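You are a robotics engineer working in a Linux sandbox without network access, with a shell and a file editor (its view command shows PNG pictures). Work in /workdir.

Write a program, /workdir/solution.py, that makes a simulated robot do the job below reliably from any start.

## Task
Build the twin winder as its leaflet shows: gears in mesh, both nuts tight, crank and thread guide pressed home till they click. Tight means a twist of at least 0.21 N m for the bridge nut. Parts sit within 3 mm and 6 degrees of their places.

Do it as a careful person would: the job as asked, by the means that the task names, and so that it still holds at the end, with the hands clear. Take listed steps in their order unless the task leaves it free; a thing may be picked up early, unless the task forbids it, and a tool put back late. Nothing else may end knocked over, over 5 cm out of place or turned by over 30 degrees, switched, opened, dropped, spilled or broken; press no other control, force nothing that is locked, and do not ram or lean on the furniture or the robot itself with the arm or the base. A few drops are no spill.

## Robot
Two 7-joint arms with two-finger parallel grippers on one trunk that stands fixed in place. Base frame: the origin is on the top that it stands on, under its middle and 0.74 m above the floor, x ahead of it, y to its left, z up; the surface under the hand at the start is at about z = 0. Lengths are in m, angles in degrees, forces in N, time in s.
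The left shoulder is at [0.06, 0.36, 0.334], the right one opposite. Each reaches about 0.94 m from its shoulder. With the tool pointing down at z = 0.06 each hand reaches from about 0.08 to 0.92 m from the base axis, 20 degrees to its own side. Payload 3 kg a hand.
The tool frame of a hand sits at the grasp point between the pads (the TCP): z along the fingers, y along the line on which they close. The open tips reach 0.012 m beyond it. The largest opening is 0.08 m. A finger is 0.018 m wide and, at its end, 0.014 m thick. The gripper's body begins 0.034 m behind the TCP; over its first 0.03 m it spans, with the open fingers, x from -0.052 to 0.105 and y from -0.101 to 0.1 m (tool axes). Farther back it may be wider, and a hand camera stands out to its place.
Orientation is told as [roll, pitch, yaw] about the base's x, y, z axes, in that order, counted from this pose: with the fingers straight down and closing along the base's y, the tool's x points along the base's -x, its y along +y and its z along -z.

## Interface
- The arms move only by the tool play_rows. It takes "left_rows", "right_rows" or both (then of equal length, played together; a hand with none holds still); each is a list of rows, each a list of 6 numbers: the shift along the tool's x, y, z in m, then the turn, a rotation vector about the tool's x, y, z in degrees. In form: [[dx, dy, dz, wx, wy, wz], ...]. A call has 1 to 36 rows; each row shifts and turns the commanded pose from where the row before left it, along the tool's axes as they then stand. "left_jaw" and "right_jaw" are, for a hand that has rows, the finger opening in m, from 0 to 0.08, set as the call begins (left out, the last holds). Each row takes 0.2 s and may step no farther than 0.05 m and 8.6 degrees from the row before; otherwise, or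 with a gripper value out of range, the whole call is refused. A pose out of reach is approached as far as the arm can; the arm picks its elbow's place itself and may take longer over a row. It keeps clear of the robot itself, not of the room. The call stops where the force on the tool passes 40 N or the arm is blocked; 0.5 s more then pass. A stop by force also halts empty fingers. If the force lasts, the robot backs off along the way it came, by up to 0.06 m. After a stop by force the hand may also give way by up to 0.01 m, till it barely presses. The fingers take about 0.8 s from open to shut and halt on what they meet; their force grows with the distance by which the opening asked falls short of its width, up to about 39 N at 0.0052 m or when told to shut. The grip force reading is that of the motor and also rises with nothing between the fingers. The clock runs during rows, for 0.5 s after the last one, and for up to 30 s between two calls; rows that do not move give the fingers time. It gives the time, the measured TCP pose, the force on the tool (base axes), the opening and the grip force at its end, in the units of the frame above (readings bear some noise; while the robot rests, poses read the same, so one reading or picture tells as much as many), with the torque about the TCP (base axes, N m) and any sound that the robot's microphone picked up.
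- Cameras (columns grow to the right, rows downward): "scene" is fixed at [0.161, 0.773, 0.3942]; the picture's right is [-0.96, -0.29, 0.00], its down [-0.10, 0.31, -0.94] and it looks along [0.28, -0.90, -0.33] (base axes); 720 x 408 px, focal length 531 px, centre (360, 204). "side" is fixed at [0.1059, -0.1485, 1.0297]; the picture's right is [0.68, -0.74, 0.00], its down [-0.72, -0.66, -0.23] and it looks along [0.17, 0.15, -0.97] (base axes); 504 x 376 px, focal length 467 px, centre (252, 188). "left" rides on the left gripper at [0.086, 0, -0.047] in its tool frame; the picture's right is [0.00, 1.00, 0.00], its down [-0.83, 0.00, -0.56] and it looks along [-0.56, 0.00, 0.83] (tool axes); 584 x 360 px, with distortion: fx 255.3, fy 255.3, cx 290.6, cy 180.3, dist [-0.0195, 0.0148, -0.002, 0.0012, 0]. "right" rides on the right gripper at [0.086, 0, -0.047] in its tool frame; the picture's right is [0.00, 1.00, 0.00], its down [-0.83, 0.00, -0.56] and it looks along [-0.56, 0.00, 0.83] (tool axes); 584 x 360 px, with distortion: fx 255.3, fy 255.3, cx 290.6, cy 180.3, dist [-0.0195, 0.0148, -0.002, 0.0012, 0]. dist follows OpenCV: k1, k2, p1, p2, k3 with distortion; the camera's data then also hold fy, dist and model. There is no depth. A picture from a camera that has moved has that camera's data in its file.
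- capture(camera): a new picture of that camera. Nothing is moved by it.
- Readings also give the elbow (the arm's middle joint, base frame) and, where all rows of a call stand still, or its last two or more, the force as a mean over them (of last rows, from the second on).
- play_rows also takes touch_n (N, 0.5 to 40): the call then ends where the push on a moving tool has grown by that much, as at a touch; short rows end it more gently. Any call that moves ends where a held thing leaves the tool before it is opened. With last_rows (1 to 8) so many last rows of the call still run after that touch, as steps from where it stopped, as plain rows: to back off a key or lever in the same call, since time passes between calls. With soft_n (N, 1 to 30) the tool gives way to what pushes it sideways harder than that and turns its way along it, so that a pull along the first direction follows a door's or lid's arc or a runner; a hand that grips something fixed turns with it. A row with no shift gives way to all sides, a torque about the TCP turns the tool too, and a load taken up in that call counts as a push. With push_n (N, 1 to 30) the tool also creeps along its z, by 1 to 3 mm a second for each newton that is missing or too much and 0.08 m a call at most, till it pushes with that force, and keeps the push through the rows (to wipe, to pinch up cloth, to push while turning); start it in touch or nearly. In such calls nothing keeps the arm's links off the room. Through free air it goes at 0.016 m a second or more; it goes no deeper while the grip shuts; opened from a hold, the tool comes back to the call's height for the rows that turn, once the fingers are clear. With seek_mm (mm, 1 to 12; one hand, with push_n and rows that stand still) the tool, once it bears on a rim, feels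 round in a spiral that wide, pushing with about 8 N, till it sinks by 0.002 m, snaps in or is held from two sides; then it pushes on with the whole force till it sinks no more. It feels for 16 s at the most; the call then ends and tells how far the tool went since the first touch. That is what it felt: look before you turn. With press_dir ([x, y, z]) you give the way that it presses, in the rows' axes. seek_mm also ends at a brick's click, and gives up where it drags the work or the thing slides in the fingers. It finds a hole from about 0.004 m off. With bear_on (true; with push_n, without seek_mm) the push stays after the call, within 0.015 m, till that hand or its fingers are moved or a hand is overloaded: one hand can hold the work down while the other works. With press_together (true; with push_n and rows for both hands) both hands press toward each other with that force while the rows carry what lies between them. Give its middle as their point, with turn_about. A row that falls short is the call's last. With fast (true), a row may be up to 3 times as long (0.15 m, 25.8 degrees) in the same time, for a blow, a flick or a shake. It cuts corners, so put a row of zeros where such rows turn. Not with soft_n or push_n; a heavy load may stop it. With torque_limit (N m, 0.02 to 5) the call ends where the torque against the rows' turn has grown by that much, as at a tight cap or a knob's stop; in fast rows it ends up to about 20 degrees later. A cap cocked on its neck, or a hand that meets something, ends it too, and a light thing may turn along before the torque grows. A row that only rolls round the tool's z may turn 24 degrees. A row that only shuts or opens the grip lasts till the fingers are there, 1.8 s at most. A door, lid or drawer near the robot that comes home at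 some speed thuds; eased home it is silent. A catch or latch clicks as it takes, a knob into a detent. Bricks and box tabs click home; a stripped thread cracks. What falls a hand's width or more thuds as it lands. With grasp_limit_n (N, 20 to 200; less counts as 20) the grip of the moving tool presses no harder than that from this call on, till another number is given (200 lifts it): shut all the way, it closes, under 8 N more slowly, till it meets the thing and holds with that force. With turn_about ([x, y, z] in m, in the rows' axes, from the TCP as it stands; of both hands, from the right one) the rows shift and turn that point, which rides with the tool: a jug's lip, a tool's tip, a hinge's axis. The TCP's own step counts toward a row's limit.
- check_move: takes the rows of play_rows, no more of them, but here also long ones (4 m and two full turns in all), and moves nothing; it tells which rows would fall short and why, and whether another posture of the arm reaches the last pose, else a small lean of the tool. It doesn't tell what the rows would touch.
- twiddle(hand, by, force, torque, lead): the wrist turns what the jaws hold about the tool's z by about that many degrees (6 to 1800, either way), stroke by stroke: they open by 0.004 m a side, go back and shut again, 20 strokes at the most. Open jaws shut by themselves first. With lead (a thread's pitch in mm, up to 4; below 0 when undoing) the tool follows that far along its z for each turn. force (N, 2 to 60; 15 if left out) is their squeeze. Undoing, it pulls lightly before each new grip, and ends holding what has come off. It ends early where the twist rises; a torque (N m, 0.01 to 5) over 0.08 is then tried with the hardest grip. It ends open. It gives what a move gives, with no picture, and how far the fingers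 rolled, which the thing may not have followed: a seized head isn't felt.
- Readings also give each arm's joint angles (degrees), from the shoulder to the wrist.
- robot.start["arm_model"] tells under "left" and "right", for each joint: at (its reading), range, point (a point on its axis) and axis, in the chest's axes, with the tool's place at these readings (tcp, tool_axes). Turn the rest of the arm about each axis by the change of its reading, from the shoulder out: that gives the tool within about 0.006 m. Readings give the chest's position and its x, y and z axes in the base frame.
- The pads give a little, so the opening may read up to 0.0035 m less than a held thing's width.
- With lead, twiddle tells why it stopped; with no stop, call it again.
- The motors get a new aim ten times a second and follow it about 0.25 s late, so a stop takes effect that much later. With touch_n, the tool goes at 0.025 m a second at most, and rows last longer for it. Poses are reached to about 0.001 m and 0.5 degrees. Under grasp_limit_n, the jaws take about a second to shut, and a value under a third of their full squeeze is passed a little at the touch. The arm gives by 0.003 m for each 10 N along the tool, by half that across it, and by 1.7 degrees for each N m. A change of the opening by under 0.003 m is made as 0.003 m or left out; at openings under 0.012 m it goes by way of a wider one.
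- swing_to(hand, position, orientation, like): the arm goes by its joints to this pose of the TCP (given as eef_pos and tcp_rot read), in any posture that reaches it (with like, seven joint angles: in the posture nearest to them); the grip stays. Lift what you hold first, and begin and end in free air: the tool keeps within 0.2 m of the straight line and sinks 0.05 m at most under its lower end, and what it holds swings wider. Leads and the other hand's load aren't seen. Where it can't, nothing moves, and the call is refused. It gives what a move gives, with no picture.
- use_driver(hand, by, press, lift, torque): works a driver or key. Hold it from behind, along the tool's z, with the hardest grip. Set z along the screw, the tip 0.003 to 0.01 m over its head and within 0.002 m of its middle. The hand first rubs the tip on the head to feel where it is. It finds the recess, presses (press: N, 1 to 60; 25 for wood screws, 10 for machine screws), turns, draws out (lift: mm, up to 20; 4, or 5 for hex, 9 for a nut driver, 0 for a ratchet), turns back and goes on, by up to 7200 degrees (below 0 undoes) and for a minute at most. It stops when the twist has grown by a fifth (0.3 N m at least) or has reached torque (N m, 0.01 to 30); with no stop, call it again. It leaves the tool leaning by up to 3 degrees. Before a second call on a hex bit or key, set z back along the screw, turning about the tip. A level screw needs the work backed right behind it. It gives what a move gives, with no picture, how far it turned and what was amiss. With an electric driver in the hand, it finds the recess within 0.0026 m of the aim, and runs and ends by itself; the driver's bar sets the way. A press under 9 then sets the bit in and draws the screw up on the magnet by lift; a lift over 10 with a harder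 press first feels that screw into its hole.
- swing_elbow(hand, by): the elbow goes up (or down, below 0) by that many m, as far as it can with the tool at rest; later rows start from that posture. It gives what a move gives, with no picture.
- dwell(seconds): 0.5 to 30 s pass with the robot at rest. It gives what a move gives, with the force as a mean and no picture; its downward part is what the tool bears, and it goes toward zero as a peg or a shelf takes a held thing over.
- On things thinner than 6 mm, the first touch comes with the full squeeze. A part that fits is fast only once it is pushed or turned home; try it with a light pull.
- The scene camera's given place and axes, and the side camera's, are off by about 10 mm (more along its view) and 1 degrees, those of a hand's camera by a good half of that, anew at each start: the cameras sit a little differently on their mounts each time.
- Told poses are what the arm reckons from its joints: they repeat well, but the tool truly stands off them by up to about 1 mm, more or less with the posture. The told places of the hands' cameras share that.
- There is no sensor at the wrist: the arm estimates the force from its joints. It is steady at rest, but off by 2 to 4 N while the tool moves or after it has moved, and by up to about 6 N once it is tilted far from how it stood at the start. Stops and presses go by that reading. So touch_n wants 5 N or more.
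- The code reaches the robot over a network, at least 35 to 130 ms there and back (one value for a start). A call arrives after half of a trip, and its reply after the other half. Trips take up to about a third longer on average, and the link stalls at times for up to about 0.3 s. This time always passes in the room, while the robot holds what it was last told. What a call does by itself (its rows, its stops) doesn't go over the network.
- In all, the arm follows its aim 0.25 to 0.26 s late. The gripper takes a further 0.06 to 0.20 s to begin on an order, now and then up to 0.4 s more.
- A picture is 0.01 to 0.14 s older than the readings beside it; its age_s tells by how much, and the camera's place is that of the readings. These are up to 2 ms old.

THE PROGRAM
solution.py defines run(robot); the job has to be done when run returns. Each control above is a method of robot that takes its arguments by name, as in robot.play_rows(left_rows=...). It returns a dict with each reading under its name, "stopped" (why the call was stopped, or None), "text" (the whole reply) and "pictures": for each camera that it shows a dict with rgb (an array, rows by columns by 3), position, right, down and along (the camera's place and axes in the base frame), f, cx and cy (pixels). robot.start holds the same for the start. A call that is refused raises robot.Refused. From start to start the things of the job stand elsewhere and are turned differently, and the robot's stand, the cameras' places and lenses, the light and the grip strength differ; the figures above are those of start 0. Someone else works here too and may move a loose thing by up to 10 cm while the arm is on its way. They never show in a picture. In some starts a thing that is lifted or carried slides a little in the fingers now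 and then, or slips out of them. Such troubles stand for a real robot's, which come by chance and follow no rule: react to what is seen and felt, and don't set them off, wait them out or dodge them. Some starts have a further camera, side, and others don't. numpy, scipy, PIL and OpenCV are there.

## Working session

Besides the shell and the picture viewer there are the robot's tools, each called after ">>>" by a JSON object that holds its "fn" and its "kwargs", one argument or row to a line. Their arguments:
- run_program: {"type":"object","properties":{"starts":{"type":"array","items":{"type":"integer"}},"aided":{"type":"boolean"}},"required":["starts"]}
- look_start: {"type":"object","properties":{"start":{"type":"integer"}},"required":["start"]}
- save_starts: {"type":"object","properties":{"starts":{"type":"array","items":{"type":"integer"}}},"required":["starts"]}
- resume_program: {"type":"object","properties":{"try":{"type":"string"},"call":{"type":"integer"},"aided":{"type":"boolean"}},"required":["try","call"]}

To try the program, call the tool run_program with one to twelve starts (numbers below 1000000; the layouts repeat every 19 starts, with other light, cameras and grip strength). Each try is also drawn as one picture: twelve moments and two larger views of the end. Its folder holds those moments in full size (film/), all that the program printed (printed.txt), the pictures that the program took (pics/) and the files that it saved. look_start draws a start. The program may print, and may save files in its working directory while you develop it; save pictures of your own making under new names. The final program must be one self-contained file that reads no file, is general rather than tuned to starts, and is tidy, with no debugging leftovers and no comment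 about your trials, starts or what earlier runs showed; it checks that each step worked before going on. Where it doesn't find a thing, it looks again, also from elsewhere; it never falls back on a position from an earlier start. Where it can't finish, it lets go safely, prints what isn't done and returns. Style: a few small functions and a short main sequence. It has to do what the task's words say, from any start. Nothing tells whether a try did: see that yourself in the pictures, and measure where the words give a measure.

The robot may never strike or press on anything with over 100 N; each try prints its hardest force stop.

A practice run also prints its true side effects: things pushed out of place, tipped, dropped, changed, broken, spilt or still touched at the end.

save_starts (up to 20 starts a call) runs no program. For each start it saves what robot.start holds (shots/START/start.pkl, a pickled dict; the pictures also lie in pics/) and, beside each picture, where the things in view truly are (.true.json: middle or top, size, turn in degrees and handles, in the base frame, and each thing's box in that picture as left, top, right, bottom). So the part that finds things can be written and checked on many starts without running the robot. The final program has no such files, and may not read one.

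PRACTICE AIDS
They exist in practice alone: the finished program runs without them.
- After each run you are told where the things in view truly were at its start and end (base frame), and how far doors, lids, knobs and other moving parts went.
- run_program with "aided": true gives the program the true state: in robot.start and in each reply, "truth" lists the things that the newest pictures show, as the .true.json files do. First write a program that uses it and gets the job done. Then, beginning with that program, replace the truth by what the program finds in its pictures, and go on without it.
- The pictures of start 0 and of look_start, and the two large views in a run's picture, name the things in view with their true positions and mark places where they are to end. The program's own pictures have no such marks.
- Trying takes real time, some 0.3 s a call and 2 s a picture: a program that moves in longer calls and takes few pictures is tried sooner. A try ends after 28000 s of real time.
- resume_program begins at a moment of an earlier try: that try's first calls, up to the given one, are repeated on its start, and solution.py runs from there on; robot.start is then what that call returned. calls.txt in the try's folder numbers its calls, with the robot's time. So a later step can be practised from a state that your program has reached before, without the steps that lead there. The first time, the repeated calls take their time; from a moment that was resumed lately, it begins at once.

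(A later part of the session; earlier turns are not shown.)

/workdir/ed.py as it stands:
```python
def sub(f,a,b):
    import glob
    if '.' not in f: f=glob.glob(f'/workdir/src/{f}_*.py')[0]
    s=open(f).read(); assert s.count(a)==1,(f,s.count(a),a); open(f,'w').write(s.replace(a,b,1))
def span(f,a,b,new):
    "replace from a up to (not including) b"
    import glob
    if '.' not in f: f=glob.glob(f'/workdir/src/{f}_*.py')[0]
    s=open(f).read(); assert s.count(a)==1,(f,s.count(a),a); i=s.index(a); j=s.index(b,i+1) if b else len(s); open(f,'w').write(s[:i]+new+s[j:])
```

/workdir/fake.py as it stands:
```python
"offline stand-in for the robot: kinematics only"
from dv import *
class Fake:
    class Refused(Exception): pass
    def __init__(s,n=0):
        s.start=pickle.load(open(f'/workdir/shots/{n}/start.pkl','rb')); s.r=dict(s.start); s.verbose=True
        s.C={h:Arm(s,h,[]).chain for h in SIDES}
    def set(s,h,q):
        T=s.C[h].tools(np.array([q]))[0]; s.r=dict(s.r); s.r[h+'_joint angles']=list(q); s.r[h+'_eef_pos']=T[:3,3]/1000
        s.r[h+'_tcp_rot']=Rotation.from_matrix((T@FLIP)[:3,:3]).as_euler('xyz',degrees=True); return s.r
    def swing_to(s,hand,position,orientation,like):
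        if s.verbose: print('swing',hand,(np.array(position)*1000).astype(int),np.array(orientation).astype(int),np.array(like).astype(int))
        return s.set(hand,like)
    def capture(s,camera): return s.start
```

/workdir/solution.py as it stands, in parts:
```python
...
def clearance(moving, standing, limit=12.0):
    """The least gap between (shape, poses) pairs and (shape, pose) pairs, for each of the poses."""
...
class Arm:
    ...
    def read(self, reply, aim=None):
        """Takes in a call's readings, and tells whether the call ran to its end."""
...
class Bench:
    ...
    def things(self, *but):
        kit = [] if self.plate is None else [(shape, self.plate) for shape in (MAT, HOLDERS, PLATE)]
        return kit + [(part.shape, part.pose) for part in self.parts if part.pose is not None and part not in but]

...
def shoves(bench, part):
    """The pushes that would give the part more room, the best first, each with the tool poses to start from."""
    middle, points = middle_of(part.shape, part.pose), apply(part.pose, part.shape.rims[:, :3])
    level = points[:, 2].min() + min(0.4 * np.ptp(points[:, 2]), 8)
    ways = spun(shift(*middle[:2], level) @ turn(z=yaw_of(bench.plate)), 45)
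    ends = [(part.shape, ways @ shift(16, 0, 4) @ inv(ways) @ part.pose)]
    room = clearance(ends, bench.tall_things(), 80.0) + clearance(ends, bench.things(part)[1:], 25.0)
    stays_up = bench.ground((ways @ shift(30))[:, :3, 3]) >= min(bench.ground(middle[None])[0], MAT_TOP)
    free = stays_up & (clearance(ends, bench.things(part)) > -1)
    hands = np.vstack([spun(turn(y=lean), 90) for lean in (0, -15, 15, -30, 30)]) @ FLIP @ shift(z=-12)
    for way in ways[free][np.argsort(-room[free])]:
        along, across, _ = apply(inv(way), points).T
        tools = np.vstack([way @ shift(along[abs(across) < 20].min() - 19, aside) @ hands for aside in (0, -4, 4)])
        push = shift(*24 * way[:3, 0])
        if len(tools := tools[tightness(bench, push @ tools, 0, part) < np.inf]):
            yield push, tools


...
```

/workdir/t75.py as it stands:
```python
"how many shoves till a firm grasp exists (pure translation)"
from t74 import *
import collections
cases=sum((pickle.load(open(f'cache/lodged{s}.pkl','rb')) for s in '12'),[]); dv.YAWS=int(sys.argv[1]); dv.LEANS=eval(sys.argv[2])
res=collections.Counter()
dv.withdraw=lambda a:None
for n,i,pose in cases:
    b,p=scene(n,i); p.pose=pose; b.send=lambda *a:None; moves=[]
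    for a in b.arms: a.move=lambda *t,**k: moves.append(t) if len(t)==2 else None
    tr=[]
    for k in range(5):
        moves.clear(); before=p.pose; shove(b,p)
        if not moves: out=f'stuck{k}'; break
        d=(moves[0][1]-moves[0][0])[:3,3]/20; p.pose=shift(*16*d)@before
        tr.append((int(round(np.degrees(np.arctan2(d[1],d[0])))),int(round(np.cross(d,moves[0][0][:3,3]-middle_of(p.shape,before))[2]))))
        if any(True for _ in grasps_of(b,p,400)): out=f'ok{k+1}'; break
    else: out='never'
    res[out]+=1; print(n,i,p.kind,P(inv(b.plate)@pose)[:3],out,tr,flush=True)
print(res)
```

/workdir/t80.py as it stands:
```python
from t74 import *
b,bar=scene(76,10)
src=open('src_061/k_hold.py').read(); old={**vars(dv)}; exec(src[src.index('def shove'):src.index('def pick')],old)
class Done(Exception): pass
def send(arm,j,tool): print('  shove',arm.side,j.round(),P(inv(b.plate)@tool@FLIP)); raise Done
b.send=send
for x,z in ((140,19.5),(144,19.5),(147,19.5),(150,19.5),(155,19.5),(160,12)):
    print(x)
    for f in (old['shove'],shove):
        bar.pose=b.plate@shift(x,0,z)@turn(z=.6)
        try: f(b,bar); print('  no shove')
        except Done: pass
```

```bash
cd /workdir && python3 - <<'E'
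from ed import *
sub('k','free = stays_up & (clearance(ends, bench.things(part)) > -1)','free = stays_up & (room > np.median(room) - 3) & (clearance(ends, bench.things(part)) > -1)')
E
python3 t80.py | tail -9; export OMP_NUM_THREADS=1 OPENBLAS_NUM_THREADS=1; (python3 t75.py 90 "0" > /tmp/l1.txt 2>&1 & python3 smoke.py 92 87 83 80 > /tmp/l2.txt 2>&1; wait); tail -n1 /tmp/l1.txt; cut -c1-140 /tmp/l2.txt; ./mk; cp solution.py sol_071.py; rm -rf src_071; cp -r src src_071
```

```text
150
  no shove
  shove left [50. 31. -0. 98.  0. 51. 50.] [ 154.   -133.15   34.7    -0.     -0.     -0.  ]
155
  no shove
  shove left [50. 32. -0. 97.  0. 51. 49.] [ 159.   -133.15   34.7    -0.     -0.     -0.  ]
160
  shove left [ 43.  14.  -0. 125.   0.  41.  43.] [129.82  -0.    27.     0.    -0.     0.  ]
  shove left [ 44.  14.  -0. 125.   0.  41.  44.] [124.8  -4.   27.2   0.   -0.    0. ]
Counter({'ok1': 32, 'stuck0': 28, 'never': 19, 'ok2': 10, 'stuck1': 6, 'stuck2': 3, 'ok3': 1, 'stuck3': 1, 'ok4': 1})
## 92
plan guide [ 460. -408.   13.] 78 air 0 4.4 right slant 11 90 at [-8. -0. 18.] 24 [  -9   -5    2  148    1   47 -175]
plan crank [ 448. -323.   20.] 93 mat 0 17.6 left slant 17 17 at [-3.  5.  5.] 18 [  29   60   53   73  -66   63 -116]
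plan crank [333. 227.  28.] 93 mat 0 15.5 right slant 3 3 at [-1.  3.  6.] 25 [ 64  29   0  99   2  53 -88]
plan crank [310. 240.  28.] 93 air 0 7.1 right slant 13 89 at [28.  9. 13.] 41 [52 42 16 78 -7 73  7]
117 swings
## 87
plan big gear [120. 128.   0.] 0 mat 0 16.4 right slant 22 22 at [ 1.  1. 52.] 22 [  77   14    0  122   15   61 -151]
plan bush [132. 222.   9.] 89 mat 0 24.1 right slant 16 16 at [-16.  -4.   9.] 32 [  9  46  73 126 -67  40  30]
plan bush [320. 239.  17.] 89 air 0 5.4 right slant 0 90 at [-6. -0.  0.] 30 [ 66  28   0 103   0  48 -74]
plan guide [ 381. -380.   15.] 83 air 0 5.2 left slant 21 105 at [-8.  1. 17.] 24 [ 30  63  54  72 -53  47   5]
plan red reel [ 274. -447.   16.] 91 air 0 8.0 right slant 17 82 at [-8.  1. 10.] 45 [-76 -46  59 167  42  69  36]
plan crank [ 390. -356.   19.] 89 mat 0 16.3 right slant 12 12 at [-1.  6.  6.] 25 [  7 -15 -10 160   7  44  33]
plan crank [310. 239.  19.] 89 air 0 4.9 right slant 2 89 at [31.  6. 14.] 41 [ 51  35  18  92 -13  57  11]
136 swings
## 83
plan spacer [ 150. -240.   10.] 90 mat 0 17.3 left slant 23 23 at [-8. -0. 28.] 32 [ 70  26   2 104  24  58  55]
plan spacer [319. 350.  18.] 90 air 0 9.3 left slant 15 75 at [-8. -0.  6.] 32 [-15 -25  23 166   8  52 -18]
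plan guide [ 463. -262.   13.] 80 air 0 4.0 left slant 1 82 at [-8.  0. 18.] 24 [ 44  47  19  72 -15  60 -35]
plan crank [ 379. -342.   14.] 113 air 0 9.0 left slant 6 112 at [14.  7.  8.] 61 [ 43  66  48  51 -50  80  23]
102 swings
## 80
plan guide [ 311. -357.   18.] 87 air 0 6.6 left slant 5 82 at [-5. -3. 18.] 24 [ 38  64  55  62 -44  74 -84]
plan green bobbin [ 179. -316.   17.] 147 mat 0 23.9 left slant 29 29 at [-9.  1. -2.] 39 [ 28  46  51 100  -7  43 -95]
plan crank [ 543. -298.   10.] 93 air 0 9.0 right slant 22 89 at [30. -8. 13.] 41 [  14    1   -6  145   45   26 -104]
99 swings
1782 lines; over 120 columns: 0
```

```bash
cd /workdir && ./mk && cmp solution.py sol_071.py && wc -l solution.py && python -c "import ast;ast.parse(open('solution.py').read());print('ok')"
```

```text
1782 lines; over 120 columns: 0
1781 solution.py
ok
```

>>> {"fn": "run_program", "kwargs": {
  "starts": [153,154,155,156,157,158,159,160,161,162,163,164]
}}

```text
start 153: the program ran to its end; ended at 1400 s after 561 calls; force stops 0; side effects: none; picture: runs/071_start153/film.png
truly, at the start (base frame, m): brass bush middle [0.127, 0.193, 0.009], turned -65.0 degrees; brass bush middle [0.406, 0.132, 0.018], turned -83.0 degrees; brass bush middle [0.422, 0.083, 0.018], turned 74.0 degrees; brass bush middle [0.315, 0.127, 0.018], turned 14.0 degrees; big gear middle [0.212, 0.27, 0.049], turned -84.0 degrees; spindle gear middle [0.325, 0.213, 0.042], turned -25.0 degrees; idler gear middle [0.115, 0.084, 0.025], turned 174.0 degrees; spindle gear middle [0.432, 0.229, 0.042], turned 130.0 degrees; bridge bar middle [0.415, -0.07, 0.023], turned -90.0 degrees; spacer tube middle [0.097, -0.128, 0.016], turned 117.0 degrees; red thread bobbin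 middle [0.245, -0.3, 0.016], turned -90.0 degrees; red thread reel middle [0.212, -0.413, 0.033], turned 4.0 degrees; spacer tube middle [0.295, -0.283, 0.025], turned 44.0 degrees; green thread bobbin middle [0.18, -0.086, 0.016], turned -113.0 degrees; green thread reel middle [0.27, -0.365, 0.033], turned -90.0 degrees; bridge nut middle [0.31, -0.235, 0.016], turned -90.0 degrees
truly, at the end (base frame, m): brass bush middle [0.267, -0.119, 0.024], turned 41.0 degrees; brass bush middle [0.267, -0.017, 0.024], turned -114.0 degrees; brass bush middle [0.268, -0.059, 0.024], turned -15.0 degrees; brass bush middle [0.267, -0.089, 0.025], turned 15.0 degrees; big gear middle [0.268, -0.019, 0.059], turned 168.0 degrees; spindle gear middle [0.267, -0.059, 0.052], turned 180.0 degrees; idler gear middle [0.268, -0.089, 0.045], turned -140.0 degrees; spindle gear middle [0.267, -0.119, 0.052], turned -151.0 degrees; bridge bar middle [0.268, -0.07, 0.061], turned -90.0 degrees; spacer tube middle [0.267, 0.03, 0.041], turned 117.0 degrees; red thread bobbin middle [0.267, -0.059, 0.074], turned 14.0 degrees; red thread reel middle [0.327, -0.059, 0.049], turned -70.0 degrees; spacer tube middle [0.266, -0.17, 0.041], turned -136.0 degrees; green thread bobbin middle [0.267, -0.119, 0.074], turned -129.0 degrees; green thread reel middle [0.327, -0.12, 0.049], turned 31.0 degrees; bridge nut middle [0.267, 0.031, 0.072], turned 125.0 degrees
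Setback: the bush has slipped.
The winder is built.

start 154: the program ran to its end; ended at 1308 s after 507 calls; force stops 0; side effects: none; picture: runs/071_start154/film.png
truly, at the start (base frame, m): brass bush middle [0.244, 0.044, 0.018], turned 140.0 degrees; brass bush middle [0.484, 0.204, 0.018], turned 130.0 degrees; brass bush middle [0.297, 0.148, 0.018], turned 36.0 degrees; brass bush middle [0.425, -0.142, 0.018], turned -48.0 degrees; big gear middle [0.163, 0.228, 0.04], turned 89.0 degrees; spindle gear middle [0.383, 0.318, 0.042], turned 52.0 degrees; idler gear middle [0.14, 0.128, 0.025], turned -56.0 degrees; spindle gear middle [0.452, 0.286, 0.042], turned 78.0 degrees; bridge bar middle [0.465, -0.02, 0.023], turned -90.0 degrees; spacer tube middle [0.212, -0.037, 0.025], turned -25.0 degrees; red thread bobbin middle [0.295, -0.25, 0.016], turned -90.0 degrees; red thread reel middle [0.25, -0.315, 0.033], turned -90.0 degrees; spacer tube middle [0.261, -0.185, 0.025], turned -113.0 degrees; green thread bobbin middle [0.183, -0.281, 0.012], turned -177.0 degrees; green thread reel middle [0.32, -0.371, 0.033], turned 111.0 degrees; bridge nut middle [0.356, -0.213, 0.016], turned -166.0 degrees
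truly, at the end (base frame, m): brass bush middle [0.317, 0.033, 0.024], turned 140.0 degrees; brass bush middle [0.317, -0.04, 0.024], turned 70.0 degrees; brass bush middle [0.317, -0.009, 0.024], turned -53.0 degrees; brass bush middle [0.317, -0.069, 0.024], turned 5.0 degrees; big gear middle [0.318, 0.032, 0.059], turned -168.0 degrees; spindle gear middle [0.317, -0.069, 0.052], turned -180.0 degrees; idler gear middle [0.317, -0.04, 0.044], turned -19.0 degrees; spindle gear middle [0.317, -0.009, 0.052], turned -1.0 degrees; bridge bar middle [0.317, -0.019, 0.061], turned -90.0 degrees; spacer tube middle [0.317, 0.081, 0.041], turned -37.0 degrees; red thread bobbin middle [0.317, -0.009, 0.074], turned 61.0 degrees; red thread reel middle [0.377, -0.01, 0.049], turned 30.0 degrees; spacer tube middle [0.318, -0.119, 0.041], turned -98.0 degrees; green thread bobbin middle [0.317, -0.069, 0.074], turned 109.0 degrees; green thread reel middle [0.378, -0.07, 0.049], turned 97.0 degrees; bridge nut middle [0.317, -0.119, 0.072], turned -93.0 degrees
The winder is built.

start 155: the program ran to its end; ended at 1398 s after 569 calls; force stops 0; side effects: none; picture: runs/071_start155/film.png
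truly, at the start (base frame, m): brass bush middle [0.362, 0.304, 0.018], turned 77.0 degrees; brass bush middle [0.363, 0.125, 0.018], turned 36.0 degrees; brass bush middle [0.452, 0.146, 0.018], turned -68.0 degrees; brass bush middle [0.494, 0.184, 0.018], turned 3.0 degrees; big gear middle [0.199, 0.083, 0.049], turned -76.0 degrees; spindle gear middle [0.184, 0.178, 0.033], turned 154.0 degrees; idler gear middle [0.17, 0.279, 0.025], turned 139.0 degrees; spindle gear middle [0.497, 0.244, 0.042], turned 51.0 degrees; bridge bar middle [0.465, -0.02, 0.023], turned -90.0 degrees; spacer tube middle [0.202, -0.109, 0.025], turned 109.0 degrees; red thread bobbin middle [0.295, -0.25, 0.016], turned -90.0 degrees; red thread reel middle [0.268, -0.32, 0.033], turned -114.0 degrees; spacer tube middle [0.281, -0.165, 0.025], turned 145.0 degrees; green thread bobbin middle [0.068, -0.214, 0.007], turned 29.0 degrees; green thread reel middle [0.273, -0.417, 0.015], turned 5.0 degrees; bridge nut middle [0.36, -0.234, 0.016], turned -13.0 degrees
truly, at the end (base frame, m): brass bush middle [0.318, -0.069, 0.024], turned 176.0 degrees; brass bush middle [0.317, -0.009, 0.024], turned 36.0 degrees; brass bush middle [0.318, -0.04, 0.024], turned 11.0 degrees; brass bush middle [0.317, 0.033, 0.024], turned 87.0 degrees; big gear middle [0.318, 0.031, 0.059], turned -48.0 degrees; spindle gear middle [0.317, -0.069, 0.052], turned 179.0 degrees; idler gear middle [0.317, -0.04, 0.044], turned -140.0 degrees; spindle gear middle [0.318, -0.01, 0.052], turned -31.0 degrees; bridge bar middle [0.318, -0.02, 0.061], turned -90.0 degrees; spacer tube middle [0.317, 0.081, 0.041], turned -147.0 degrees; red thread bobbin middle [0.318, -0.01, 0.074], turned -89.0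 degrees; red thread reel middle [0.377, -0.01, 0.049], turned -39.0 degrees; spacer tube middle [0.317, -0.12, 0.041], turned -109.0 degrees; green thread bobbin middle [0.317, -0.069, 0.074], turned -17.0 degrees; green thread reel middle [0.378, -0.069, 0.049], turned 47.0 degrees; bridge nut middle [0.317, 0.08, 0.072], turned -14.0 degrees
Setback: the spacer is not where it was.
Setback: the green bobbin has slipped.
The winder is built.

start 156: the program ran to its end; ended at 1492 s after 605 calls; force stops 0; side effects: none; picture: runs/071_start156/film.png
truly, at the start (base frame, m): brass bush middle [0.233, 0.077, 0.018], turned 98.0 degrees; brass bush middle [0.491, 0.118, 0.018], turned -135.0 degrees; brass bush middle [0.32, 0.162, 0.018], turned 77.0 degrees; brass bush middle [0.426, 0.158, 0.018], turned -78.0 degrees; big gear middle [0.162, 0.228, 0.037], turned 22.0 degrees; spindle gear middle [0.383, 0.266, 0.042], turned 22.0 degrees; idler gear middle [0.179, 0.095, 0.025], turned 18.0 degrees; spindle gear middle [0.498, 0.27, 0.042], turned -118.0 degrees; bridge bar middle [0.465, -0.02, 0.023], turned -90.0 degrees; spacer tube middle [0.109, -0.059, 0.016], turned -127.0 degrees; red thread bobbin middle [0.295, -0.25, 0.016], turned -90.0 degrees; red thread reel middle [0.295, -0.327, 0.033], turned 12.0 degrees; spacer tube middle [0.289, -0.169, 0.025], turned -61.0 degrees; green thread bobbin middle [0.183, -0.316, 0.012], turned 78.0 degrees; green thread reel middle [0.298, -0.405, 0.024], turned -108.0 degrees; bridge nut middle [0.369, -0.221, 0.016], turned 159.0 degrees
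truly, at the end (base frame, m): brass bush middle [0.318, 0.032, 0.024], turned 95.0 degrees; brass bush middle [0.317, -0.039, 0.024], turned -117.0 degrees; brass bush middle [0.318, -0.07, 0.024], turned 98.0 degrees; brass bush middle [0.317, -0.009, 0.024], turned 3.0 degrees; big gear middle [0.318, 0.031, 0.059], turned 123.0 degrees; spindle gear middle [0.318, -0.01, 0.052], turned -127.0 degrees; idler gear middle [0.317, -0.039, 0.044], turned 85.0 degrees; spindle gear middle [0.318, -0.069, 0.052], turned 22.0 degrees; bridge bar middle [0.318, -0.02, 0.061], turned -90.0 degrees; spacer tube middle [0.317, 0.081, 0.041], turned 172.0 degrees; red thread bobbin middle [0.318, -0.01, 0.074], turned -59.0 degrees; red thread reel middle [0.377, -0.01, 0.049], turned 134.0 degrees; spacer tube middle [0.317, -0.119, 0.041], turned 44.0 degrees; green thread bobbin middle [0.318, -0.069, 0.074], turned 15.0 degrees; green thread reel middle [0.377, -0.069, 0.049], turned 132.0 degrees; bridge nut middle [0.317, 0.081, 0.072], turned 117.0 degrees
Setback: the fingers did not close on the bush.
Setback: the nut has slipped.
Setback: there is no room for the fingers at the green bobbin.
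The winder is built.

start 157: the program ran to its end; ended at 1513 s after 593 calls; force stops 0; side effects: none; picture: runs/071_start157/film.png
truly, at the start (base frame, m): brass bush middle [0.348, 0.17, 0.018], turned -98.0 degrees; brass bush middle [0.329, 0.058, 0.018], turned -80.0 degrees; brass bush middle [0.287, 0.074, 0.018], turned 170.0 degrees; brass bush middle [0.248, 0.101, 0.018], turned -12.0 degrees; big gear middle [0.18, -0.101, 0.049], turned 5.0 degrees; spindle gear middle [0.202, 0.176, 0.042], turned 155.0 degrees; idler gear middle [0.097, -0.093, 0.025], turned 25.0 degrees; spindle gear middle [0.448, 0.159, 0.042], turned -77.0 degrees; bridge bar middle [0.415, -0.12, 0.023], turned -90.0 degrees; spacer tube middle [0.164, -0.452, 0.025], turned -6.0 degrees; red thread bobbin middle [0.245, -0.35, 0.016], turned -90.0 degrees; red thread reel middle [0.213, -0.42, 0.033], turned 151.0 degrees; spacer tube middle [0.335, -0.332, 0.025], turned -106.0 degrees; green thread bobbin middle [0.055, -0.221, 0.007], turned 27.0 degrees; green thread reel middle [0.268, -0.516, 0.015], turned 172.0 degrees; bridge nut middle [0.256, -0.3, 0.016], turned 130.0 degrees
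truly, at the end (base frame, m): brass bush middle [0.267, -0.11, 0.024], turned -114.0 degrees; brass bush middle [0.267, -0.14, 0.024], turned -37.0 degrees; brass bush middle [0.268, -0.17, 0.024], turned 137.0 degrees; brass bush middle [0.268, -0.068, 0.024], turned -41.0 degrees; big gear middle [0.268, -0.069, 0.059], turned 96.0 degrees; spindle gear middle [0.267, -0.11, 0.052], turned 179.0 degrees; idler gear middle [0.268, -0.14, 0.044], turned -157.0 degrees; spindle gear middle [0.269, -0.17, 0.052], turned -92.0 degrees; bridge bar middle [0.268, -0.12, 0.061], turned -90.0 degrees; spacer tube middle [0.267, -0.019, 0.041], turned 114.0 degrees; red thread bobbin middle [0.267, -0.111, 0.074], turned 32.0 degrees; red thread reel middle [0.327, -0.11, 0.049], turned 77.0 degrees; spacer tube middle [0.268, -0.22, 0.041], turned -145.0 degrees; green thread bobbin middle [0.268, -0.17, 0.074], turned -109.0 degrees; green thread reel middle [0.328, -0.17, 0.049], turned -89.0 degrees; bridge nut middle [0.268, -0.02, 0.072], turned -143.0 degrees
Setback: the crank is not where it was.
The winder is built.

start 158: the program ran to its end; ended at 1457 s after 577 calls; force stops 0; side effects: none; picture: runs/071_start158/film.png
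truly, at the start (base frame, m): brass bush middle [0.092, 0.12, 0.009], turned 70.0 degrees; brass bush middle [0.438, 0.155, 0.018], turned -19.0 degrees; brass bush middle [0.424, 0.091, 0.018], turned 112.0 degrees; brass bush middle [0.479, 0.14, 0.018], turned 63.0 degrees; big gear middle [0.246, 0.184, 0.046], turned 28.0 degrees; spindle gear middle [0.17, 0.239, 0.033], turned 21.0 degrees; idler gear middle [0.247, 0.3, 0.034], turned -177.0 degrees; spindle gear middle [0.531, 0.232, 0.01], turned 107.0 degrees; bridge bar middle [0.465, -0.02, 0.023], turned -90.0 degrees; spacer tube middle [0.24, -0.065, 0.025], turned 109.0 degrees; red thread bobbin middle [0.295, -0.25, 0.016], turned -90.0 degrees; red thread reel middle [0.309, -0.413, 0.015], turned 177.0 degrees; spacer tube middle [0.295, -0.185, 0.025], turned -90.0 degrees; green thread bobbin middle [0.139, -0.202, 0.007], turned 4.0 degrees; green thread reel middle [0.32, -0.315, 0.033], turned -90.0 degrees; bridge nut middle [0.36, -0.185, 0.016], turned -90.0 degrees
truly, at the end (base frame, m): brass bush middle [0.317, -0.04, 0.024], turned 100.0 degrees; brass bush middle [0.317, 0.032, 0.024], turned 58.0 degrees; brass bush middle [0.317, -0.07, 0.024], turned 87.0 degrees; brass bush middle [0.317, -0.01, 0.024], turned 175.0 degrees; big gear middle [0.317, 0.03, 0.059], turned -13.0 degrees; spindle gear middle [0.317, -0.07, 0.052], turned 91.0 degrees; idler gear middle [0.317, -0.04, 0.044], turned -62.0 degrees; spindle gear middle [0.317, -0.01, 0.052], turned 31.0 degrees; bridge bar middle [0.317, -0.021, 0.061], turned -91.0 degrees; spacer tube middle [0.316, 0.08, 0.041], turned 94.0 degrees; red thread bobbin middle [0.317, -0.011, 0.074], turned 29.0 degrees; red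 thread reel middle [0.376, -0.01, 0.049], turned -96.0 degrees; spacer tube middle [0.316, -0.12, 0.041], turned -74.0 degrees; green thread bobbin middle [0.317, -0.07, 0.074], turned 79.0 degrees; green thread reel middle [0.377, -0.07, 0.049], turned 105.0 degrees; bridge nut middle [0.317, -0.12, 0.072], turned -64.0 degrees
Setback: the guide is not where it was.
The winder is built.

start 159: the program ran to its end; ended at 1566 s after 652 calls; force stops 1, the hardest at 77 N; side effects: none; picture: runs/071_start159/film.png
truly, at the start (base frame, m): brass bush middle [0.197, 0.108, 0.018], turned 95.0 degrees; brass bush middle [0.29, 0.195, 0.018], turned -90.0 degrees; brass bush middle [0.424, 0.122, 0.018], turned 170.0 degrees; brass bush middle [0.398, 0.247, 0.018], turned 91.0 degrees; big gear middle [0.144, 0.228, 0.04], turned -2.0 degrees; spindle gear middle [0.227, 0.323, 0.042], turned 161.0 degrees; idler gear middle [0.392, 0.329, 0.034], turned 80.0 degrees; spindle gear middle [0.45, 0.35, 0.042], turned -154.0 degrees; bridge bar middle [0.465, 0.03, 0.023], turned -90.0 degrees; spacer tube middle [0.166, -0.241, 0.009], turned 87.0 degrees; red thread bobbin middle [0.295, -0.2, 0.016], turned -90.0 degrees; red thread reel middle [0.271, -0.311, 0.033], turned 71.0 degrees; spacer tube middle [0.28, -0.162, 0.025], turned -80.0 degrees; green thread bobbin middle [0.124, -0.088, 0.007], turned -85.0 degrees; green thread reel middle [0.32, -0.265, 0.033], turned -90.0 degrees; bridge nut middle [0.36, -0.135, 0.016], turned -90.0 degrees
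truly, at the end (base frame, m): brass bush middle [0.317, -0.02, 0.024], turned 126.0 degrees; brass bush middle [0.318, 0.04, 0.024], turned -136.0 degrees; brass bush middle [0.318, 0.083, 0.024], turned 46.0 degrees; brass bush middle [0.318, 0.011, 0.025], turned 73.0 degrees; big gear middle [0.319, 0.083, 0.059], turned 93.0 degrees; spindle gear middle [0.318, 0.04, 0.052], turned 64.0 degrees; idler gear middle [0.318, 0.011, 0.045], turned -163.0 degrees; spindle gear middle [0.318, -0.02, 0.052], turned -149.0 degrees; bridge bar middle [0.318, 0.031, 0.061], turned -90.0 degrees; spacer tube middle [0.317, -0.07, 0.041], turned 123.0 degrees; red thread bobbin middle [0.318, 0.04, 0.074], turned -122.0 degrees; red thread reel middle [0.378, 0.04, 0.049], turned -167.0 degrees; spacer tube middle [0.318, 0.13, 0.041], turned -64.0 degrees; green thread bobbin middle [0.318, -0.02, 0.074], turned 80.0 degrees; green thread reel middle [0.377, -0.02, 0.049], turned 15.0 degrees; bridge nut middle [0.317, -0.07, 0.072], turned -77.0 degrees
Setback: the idler gear is not where it was.
Setback: there is no room for the fingers at the spacer.
Setback: the crank is not where it was.
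Setback: the crank has slipped.
The winder is built.

start 160: the program ran to its end; ended at 1397 s after 548 calls; force stops 0; side effects: none; picture: runs/071_start160/film.png
truly, at the start (base frame, m): brass bush middle [0.381, 0.3, 0.018], turned 66.0 degrees; brass bush middle [0.351, 0.131, 0.018], turned -86.0 degrees; brass bush middle [0.428, 0.164, 0.018], turned -124.0 degrees; brass bush middle [0.344, 0.164, 0.018], turned 50.0 degrees; big gear middle [0.184, 0.244, 0.04], turned -80.0 degrees; spindle gear middle [0.304, 0.316, 0.042], turned -28.0 degrees; idler gear middle [0.176, 0.004, 0.025], turned 127.0 degrees; spindle gear middle [0.472, 0.245, 0.042], turned -24.0 degrees; bridge bar middle [0.465, -0.02, 0.023], turned -90.0 degrees; spacer tube middle [0.093, -0.118, 0.016], turned 143.0 degrees; red thread bobbin middle [0.295, -0.25, 0.016], turned -90.0 degrees; red thread reel middle [0.275, -0.31, 0.033], turned -114.0 degrees; spacer tube middle [0.275, -0.192, 0.025], turned 154.0 degrees; green thread bobbin middle [0.123, -0.07, 0.007], turned 99.0 degrees; green thread reel middle [0.269, -0.377, 0.033], turned -107.0 degrees; bridge nut middle [0.36, -0.185, 0.016], turned -90.0 degrees
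truly, at the end (base frame, m): brass bush middle [0.318, -0.01, 0.024], turned -23.0 degrees; brass bush middle [0.318, -0.039, 0.024], turned -73.0 degrees; brass bush middle [0.317, 0.033, 0.024], turned -155.0 degrees; brass bush middle [0.318, -0.069, 0.024], turned 87.0 degrees; big gear middle [0.318, 0.031, 0.059], turned -177.0 degrees; spindle gear middle [0.318, -0.01, 0.052], turned -152.0 degrees; idler gear middle [0.318, -0.039, 0.044], turned 161.0 degrees; spindle gear middle [0.317, -0.069, 0.052], turned -120.0 degrees; bridge bar middle [0.318, -0.02, 0.061], turned -90.0 degrees; spacer tube middle [0.318, 0.081, 0.041], turned 143.0 degrees; red thread bobbin middle [0.318, -0.01, 0.074], turned 180.0 degrees; red thread reel middle [0.378, -0.01, 0.049], turned -113.0 degrees; spacer tube middle [0.318, -0.12, 0.041], turned -115.0 degrees; green thread bobbin middle [0.318, -0.069, 0.074], turned -64.0 degrees; green thread reel middle [0.378, -0.07, 0.049], turned -17.0 degrees; bridge nut middle [0.317, -0.119, 0.072], turned -78.0 degrees
The winder is built.

start 161: the program ran to its end; ended at 1306 s after 513 calls; force stops 0; side effects: none; picture: runs/071_start161/film.png
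truly, at the start (base frame, m): brass bush middle [0.085, 0.133, 0.009], turned -119.0 degrees; brass bush middle [0.386, 0.155, 0.018], turned 95.0 degrees; brass bush middle [0.328, 0.182, 0.018], turned -116.0 degrees; brass bush middle [0.448, 0.172, 0.018], turned -84.0 degrees; big gear middle [0.144, 0.125, 0.04], turned -1.0 degrees; spindle gear middle [0.42, 0.306, 0.042], turned 60.0 degrees; idler gear middle [0.326, 0.291, 0.034], turned -176.0 degrees; spindle gear middle [0.489, 0.235, 0.042], turned 173.0 degrees; bridge bar middle [0.465, -0.02, 0.023], turned -90.0 degrees; spacer tube middle [0.162, -0.163, 0.016], turned -129.0 degrees; red thread bobbin middle [0.295, -0.25, 0.016], turned -90.0 degrees; red thread reel middle [0.296, -0.367, 0.033], turned 36.0 degrees; spacer tube middle [0.319, -0.193, 0.025], turned 147.0 degrees; green thread bobbin middle [0.192, -0.28, 0.016], turned -155.0 degrees; green thread reel middle [0.32, -0.315, 0.033], turned -90.0 degrees; bridge nut middle [0.377, -0.187, 0.016], turned 4.0 degrees
truly, at the end (base frame, m): brass bush middle [0.317, -0.07, 0.024], turned 36.0 degrees; brass bush middle [0.317, -0.009, 0.024], turned -154.0 degrees; brass bush middle [0.317, -0.039, 0.024], turned -52.0 degrees; big gear middle [0.317, 0.032, 0.059], turned 156.0 degrees; spindle gear middle [0.317, -0.07, 0.052], turned 148.0 degrees; idler gear middle [0.317, -0.039, 0.044], turned -159.0 degrees; spindle gear middle [0.317, -0.009, 0.052], turned 119.0 degrees; bridge bar middle [0.318, -0.019, 0.061], turned -90.0 degrees; spacer tube middle [0.317, 0.081, 0.041], turned -129.0 degrees; red thread bobbin middle [0.317, -0.009, 0.074], turned 179.0 degrees; red thread reel middle [0.376, -0.01, 0.049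], turned -23.0 degrees; spacer tube middle [0.317, -0.12, 0.041], turned 148.0 degrees; green thread bobbin middle [0.317, -0.07, 0.074], turned 120.0 degrees; green thread reel middle [0.377, -0.07, 0.049], turned 165.0 degrees; bridge nut middle [0.317, 0.081, 0.072], turned -90.0 degrees; bridge nut middle [0.317, -0.119, 0.072], turned -104.0 degrees
Setback: the spacer is not where it was.
The winder is built.

start 162: the program ran to its end; ended at 1393 s after 567 calls; force stops 0; side effects: none; picture: runs/071_start162/film.png
truly, at the start (base frame, m): brass bush middle [0.153, 0.236, 0.009], turned 2.0 degrees; brass bush middle [0.34, 0.159, 0.018], turned 60.0 degrees; brass bush middle [0.487, 0.173, 0.018], turned -147.0 degrees; brass bush middle [0.425, 0.084, 0.018], turned 77.0 degrees; big gear middle [0.3, 0.29, 0.046], turned 53.0 degrees; spindle gear middle [0.178, 0.285, 0.033], turned 94.0 degrees; idler gear middle [0.152, 0.127, 0.025], turned -81.0 degrees; spindle gear middle [0.441, 0.278, 0.042], turned 151.0 degrees; bridge bar middle [0.465, -0.02, 0.023], turned -90.0 degrees; spacer tube middle [0.216, -0.066, 0.025], turned 129.0 degrees; red thread bobbin middle [0.295, -0.25, 0.016], turned -90.0 degrees; red thread reel middle [0.312, -0.402, 0.024], turned 175.0 degrees; spacer tube middle [0.277, -0.199, 0.025], turned -123.0 degrees; green thread bobbin middle [0.159, -0.251, 0.007], turned 21.0 degrees; green thread reel middle [0.333, -0.323, 0.033], turned 14.0 degrees; bridge nut middle [0.379, -0.234, 0.016], turned -105.0 degrees
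truly, at the end (base frame, m): brass bush middle [0.317, -0.069, 0.024], turned 83.0 degrees; brass bush middle [0.317, -0.01, 0.024], turned 134.0 degrees; brass bush middle [0.318, -0.039, 0.024], turned -46.0 degrees; brass bush middle [0.318, 0.032, 0.024], turned 11.0 degrees; big gear middle [0.318, 0.031, 0.059], turned -156.0 degrees; spindle gear middle [0.317, -0.01, 0.052], turned 179.0 degrees; idler gear middle [0.318, -0.04, 0.044], turned -40.0 degrees; spindle gear middle [0.317, -0.069, 0.052], turned -121.0 degrees; bridge bar middle [0.318, -0.02, 0.061], turned -90.0 degrees; spacer tube middle [0.317, 0.081, 0.041], turned -156.0 degrees; red thread bobbin middle [0.317, -0.01, 0.074], turned -88.0 degrees; red thread reel middle [0.377, -0.009, 0.049], turned 70.0 degrees; spacer tube middle [0.317, -0.12, 0.041], turned -108.0 degrees; green thread bobbin middle [0.318, -0.069, 0.074], turned -69.0 degrees; green thread reel middle [0.378, -0.069, 0.049], turned -16.0 degrees; bridge nut middle [0.317, 0.081, 0.072], turned -111.0 degrees
Setback: the big gear is not where it was.
Setback: the spacer has slipped.
Setback: the nut has slipped.
The winder is built.

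start 163: the program ran to its end; ended at 1541 s after 638 calls; force stops 0; side effects: none; picture: runs/071_start163/film.png
truly, at the start (base frame, m): brass bush middle [0.124, 0.221, 0.008], turned 90.0 degrees; brass bush middle [0.296, 0.098, 0.018], turned -127.0 degrees; brass bush middle [0.373, 0.057, 0.018], turned 120.0 degrees; brass bush middle [0.341, 0.134, 0.018], turned -126.0 degrees; big gear middle [0.121, 0.128, 0.04], turned 57.0 degrees; spindle gear middle [0.376, 0.232, 0.042], turned 132.0 degrees; idler gear middle [0.24, 0.227, 0.03], turned -132.0 degrees; spindle gear middle [0.427, 0.165, 0.042], turned -50.0 degrees; bridge bar middle [0.415, -0.07, 0.023], turned -90.0 degrees; spacer tube middle [0.084, -0.158, 0.016], turned 110.0 degrees; red thread bobbin middle [0.245, -0.3, 0.016], turned -90.0 degrees; red thread reel middle [0.271, -0.47, 0.015], turned 175.0 degrees; spacer tube middle [0.222, -0.249, 0.025], turned -67.0 degrees; green thread bobbin middle [0.042, -0.12, 0.007], turned -165.0 degrees; green thread reel middle [0.215, -0.388, 0.033], turned -10.0 degrees; bridge nut middle [0.303, -0.277, 0.016], turned 2.0 degrees
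truly, at the end (base frame, m): brass bush middle [0.267, -0.018, 0.024], turned -120.0 degrees; brass bush middle [0.267, -0.119, 0.024], turned -127.0 degrees; brass bush middle [0.268, -0.089, 0.024], turned -149.0 degrees; brass bush middle [0.267, -0.059, 0.024], turned -155.0 degrees; big gear middle [0.268, -0.017, 0.059], turned 60.0 degrees; spindle gear middle [0.267, -0.118, 0.052], turned 91.0 degrees; idler gear middle [0.267, -0.089, 0.044], turned -2.0 degrees; spindle gear middle [0.267, -0.06, 0.052], turned 151.0 degrees; bridge bar middle [0.267, -0.069, 0.061], turned -90.0 degrees; spacer tube middle [0.267, 0.031, 0.041], turned 170.0 degrees; red thread bobbin middle [0.267, -0.06, 0.074], turned 14.0 degrees; red thread reel middle [0.327, -0.06, 0.049], turned -29.0 degrees; spacer tube middle [0.267, -0.169, 0.041], turned 23.0 degrees; green thread bobbin middle [0.267, -0.118, 0.074], turned 30.0 degrees; green thread reel middle [0.327, -0.119, 0.049], turned -84.0 degrees; bridge nut middle [0.267, 0.031, 0.072], turned -152.0 degrees
The winder is built.

start 164: the program ran to its end; ended at 1383 s after 563 calls; force stops 1, the hardest at 72 N; side effects: none; picture: runs/071_start164/film.png
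truly, at the start (base frame, m): brass bush middle [0.229, 0.293, 0.018], turned 7.0 degrees; brass bush middle [0.296, 0.189, 0.018], turned -73.0 degrees; brass bush middle [0.424, 0.185, 0.018], turned -113.0 degrees; brass bush middle [0.477, 0.187, 0.018], turned -151.0 degrees; big gear middle [0.292, 0.279, 0.049], turned 16.0 degrees; spindle gear middle [0.387, 0.313, 0.042], turned -75.0 degrees; idler gear middle [0.195, 0.14, 0.034], turned -39.0 degrees; spindle gear middle [0.442, 0.308, 0.042], turned 118.0 degrees; bridge bar middle [0.465, -0.02, 0.023], turned -90.0 degrees; spacer tube middle [0.176, -0.246, 0.016], turned 178.0 degrees; red thread bobbin middle [0.295, -0.25, 0.016], turned -90.0 degrees; red thread reel middle [0.29, -0.423, 0.015], turned -176.0 degrees; spacer tube middle [0.345, -0.228, 0.025], turned 117.0 degrees; green thread bobbin middle [0.138, -0.138, 0.007], turned 0.0 degrees; green thread reel middle [0.289, -0.332, 0.033], turned -53.0 degrees; bridge nut middle [0.36, -0.185, 0.016], turned -90.0 degrees
truly, at the end (base frame, m): brass bush middle [0.318, 0.032, 0.024], turned -135.0 degrees; brass bush middle [0.317, -0.07, 0.024], turned -43.0 degrees; brass bush middle [0.318, -0.009, 0.024], turned -154.0 degrees; brass bush middle [0.317, -0.039, 0.024], turned -151.0 degrees; big gear middle [0.318, 0.031, 0.059], turned -24.0 degrees; spindle gear middle [0.317, -0.069, 0.052], turned 2.0 degrees; idler gear middle [0.317, -0.04, 0.044], turned -61.0 degrees; spindle gear middle [0.318, -0.01, 0.052], turned -120.0 degrees; bridge bar middle [0.318, -0.02, 0.061], turned -90.0 degrees; spacer tube middle [0.317, 0.08, 0.041], turned 74.0 degrees; red thread bobbin middle [0.318, -0.009, 0.074], turned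 14.0 degrees; red thread reel middle [0.378, -0.01, 0.049], turned 15.0 degrees; spacer tube middle [0.318, -0.119, 0.041], turned 102.0 degrees; green thread bobbin middle [0.317, -0.07, 0.074], turned -150.0 degrees; green thread reel middle [0.377, -0.069, 0.049], turned 53.0 degrees; bridge nut middle [0.317, 0.081, 0.072], turned 36.0 degrees
Setback: the bush is not where it was.
Setback: the bush has slipped.
The winder is built.
```

```bash
cd /workdir && ls runs/071_start159 && for s in 159 164; do echo == $s; grep -n -i -E "force|stop" runs/071_start$s/calls.txt | head -20; done; head -5 runs/071_start159/calls.txt
```

```text
calls.txt
film
film.png
pics
printed.txt
solution.py
== 159
== 164
1 3.2 s swing_to
2 5.4 s swing_to
3 5.4 s capture
4 9.1 s swing_to
5 9.1 s capture
```

View /workdir/runs/071_start159/film.png

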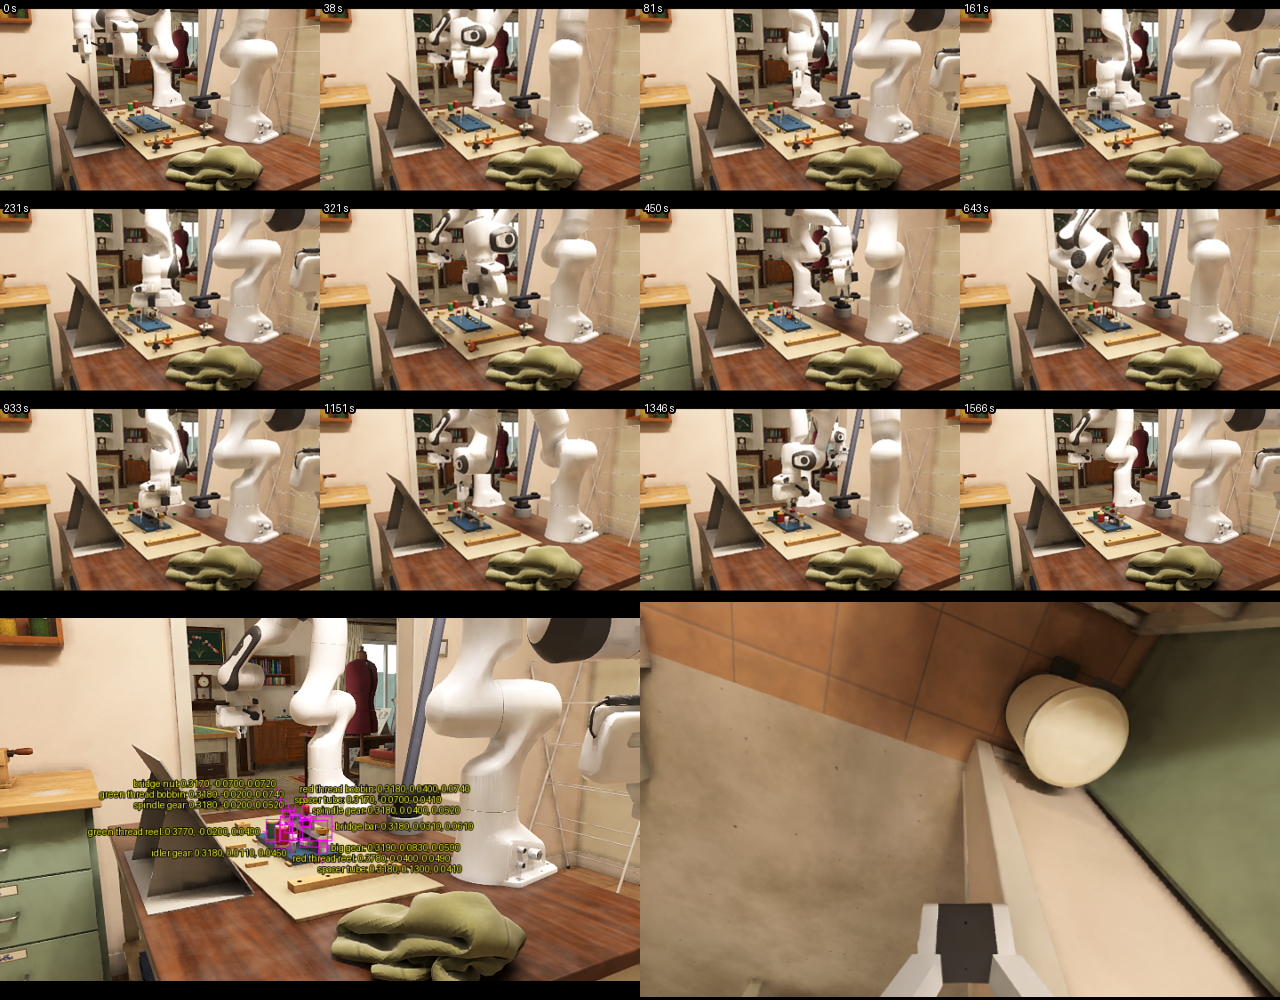

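```bash
cd /workdir && ls; ls src; wc -l src/*; ls runs/071_start159/pics | head -10; ls runs/071_start159/pics | wc -l; cat mk; cat replay.py | head -80; grep -l "force stops" -r runs/*/printed.txt | head
```

```text
__pycache__
cache
cal004.pkl
camgap.py
cams.pkl
cams.py
colours.pkl
data.py
dev0.py
dv.py
e60.py
e61.py
e62.py
e63.py
e64.py
e65.py
e66.py
e67.py
e68.py
e69.py
e70.py
e71.py
e72.py
ed.py
fake.py
harness.py
hs
ins
k_seat_old.py
lg
lgs
meas.py
mk
mkstate.py
nutlib.py
pics
pl
replay.py
runs
s_dev.py
s_res.py
s_res2.py
s_test1.py
s_test2.py
s_test3.py
sheet.py
shots
sm
smoke.py
sol_037.py
sol_051.py
sol_054.py
sol_061.py
sol_071.py
sol_new.py
solution.py
src
src_037
src_044
src_048
src_049
src_051
src_054
src_061
src_071
src_old1
src_old2
src_old3
src_old4
src_old5
src_old6
start0
t1.py
t10.py
t11.py
t12.py
t13.py
t14.py
t15.py
t16.py
t17.py
t18.py
t19.py
t2.py
t20.py
t21.py
t22.py
t23.py
t24.py
t25.py
t26.py
t27.py
t28.py
t29.py
t2b.py
t3.py
t30.py
t31.py
t32.py
t33.py
t34.py
t35.py
t36.py
t37.py
t38.py
t39.py
t4.py
t40.py
t41.py
t42.py
t43.py
t44.py
t45.py
t46.py
t47.py
t48.py
t49.py
t5.py
t50.py
t51.py
t52.py
t53.py
t54.py
t55.py
t56.py
t57.py
t58.py
t59.py
t6.py
t60.py
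t61.py
t62.py
t63.py
t64.py
t65.py
t66.py
t67.py
t68.py
t69.py
t7.py
t70.py
t71.py
t72.py
t73.py
t74.py
t75.py
t76.py
t77.py
t78.py
t79.py
t8.py
t80.py
t81.py
t9.py
tries
v
xl.py
a_geom.py
b_shape.py
c_kit.py
d_see.py
f_arm.py
g_robot.py
h_bench.py
i_survey.py
j_plan.py
k_hold.py
l_seat.py
m_main.py
   61 src/a_geom.py
  134 src/b_shape.py
  103 src/c_kit.py
  207 src/d_see.py
  148 src/f_arm.py
  106 src/g_robot.py
  134 src/h_bench.py
  197 src/i_survey.py
  258 src/j_plan.py
  201 src/k_hold.py
  154 src/l_seat.py
   97 src/m_main.py
 1800 total
000_left.json
000_left.png
000_right.json
000_right.png
000_scene.json
000_scene.png
000_side.json
000_side.png
004_left.json
004_left.png
326
#!/usr/bin/env python3
"builds the self-contained solution from src"
import glob,re,sys
s=''.join(open(f).read() for f in sorted(glob.glob('/workdir/src/*.py')))
out=[]
for l in s.split('\n'):
    if re.match(r'\s*(log|shot|keep|checkpoint)\(|\s*best=\(cost',l): continue
    out.append(re.sub(r'; (log\(|missing\[0\]\.score).*','',l))
s='\n'.join(out).replace('def __init__(self, kind, place=None)','def __init__(self, kind, place)')
compile(s,'solution','exec')
assert not re.search(r'(?<![.\w])(log|shot|keep|checkpoint|P)\(',s)
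open(sys.argv[1] if len(sys.argv)>1 else '/workdir/solution.py','w').write(s)
print(len(out),'lines; over 120 columns:',sum(len(l)>120 for l in out))
"offline: rebuild calibration and views from a run's saved pictures"
from fake import *
import re,os
def pics(run):
    out=[]
    for f in glob.glob(f'/workdir/runs/{run}/pics/*.json'):
        n,side=re.search(r'/(\d+)_([a-z]+)\.json',f).groups()
        if side in SIDES and int(n): out.append((int(n),side,f))
    return sorted(out)
CAM=shift(*CAMERA_AT); CAM[:3,:3]=Rotation.from_matrix(np.transpose([[0,1,0],[-.827,0,-.562],[-.562,0,.827]])).as_matrix()
def getview(b,p,gap=0):
    n,side,f=p; d=json.load(open(f)); d['rgb']=cv2.imread(f[:-4]+'png')[...,::-1]
    arm=b.arms[SIDES.index(side)]; v=View(d,arm); v.n=n
    v.screens=[(fingers(gap),v.told@inv(CAM))]+b.tall_things()
    return v
def setup(run):
    b=Bench(Fake(0)); ps=pics(run)
    b.plate=rough_plate(getview(b,ps[0],80)); V=[]
    for arm in b.arms:
        mine=[p for p in ps[1:] if p[1]==arm.side]; it=iter(mine)
        b.look=lambda *a: getview(b,next(it),80)
        V+=calibrate(b,arm)
    del b.look
    return b,ps
```

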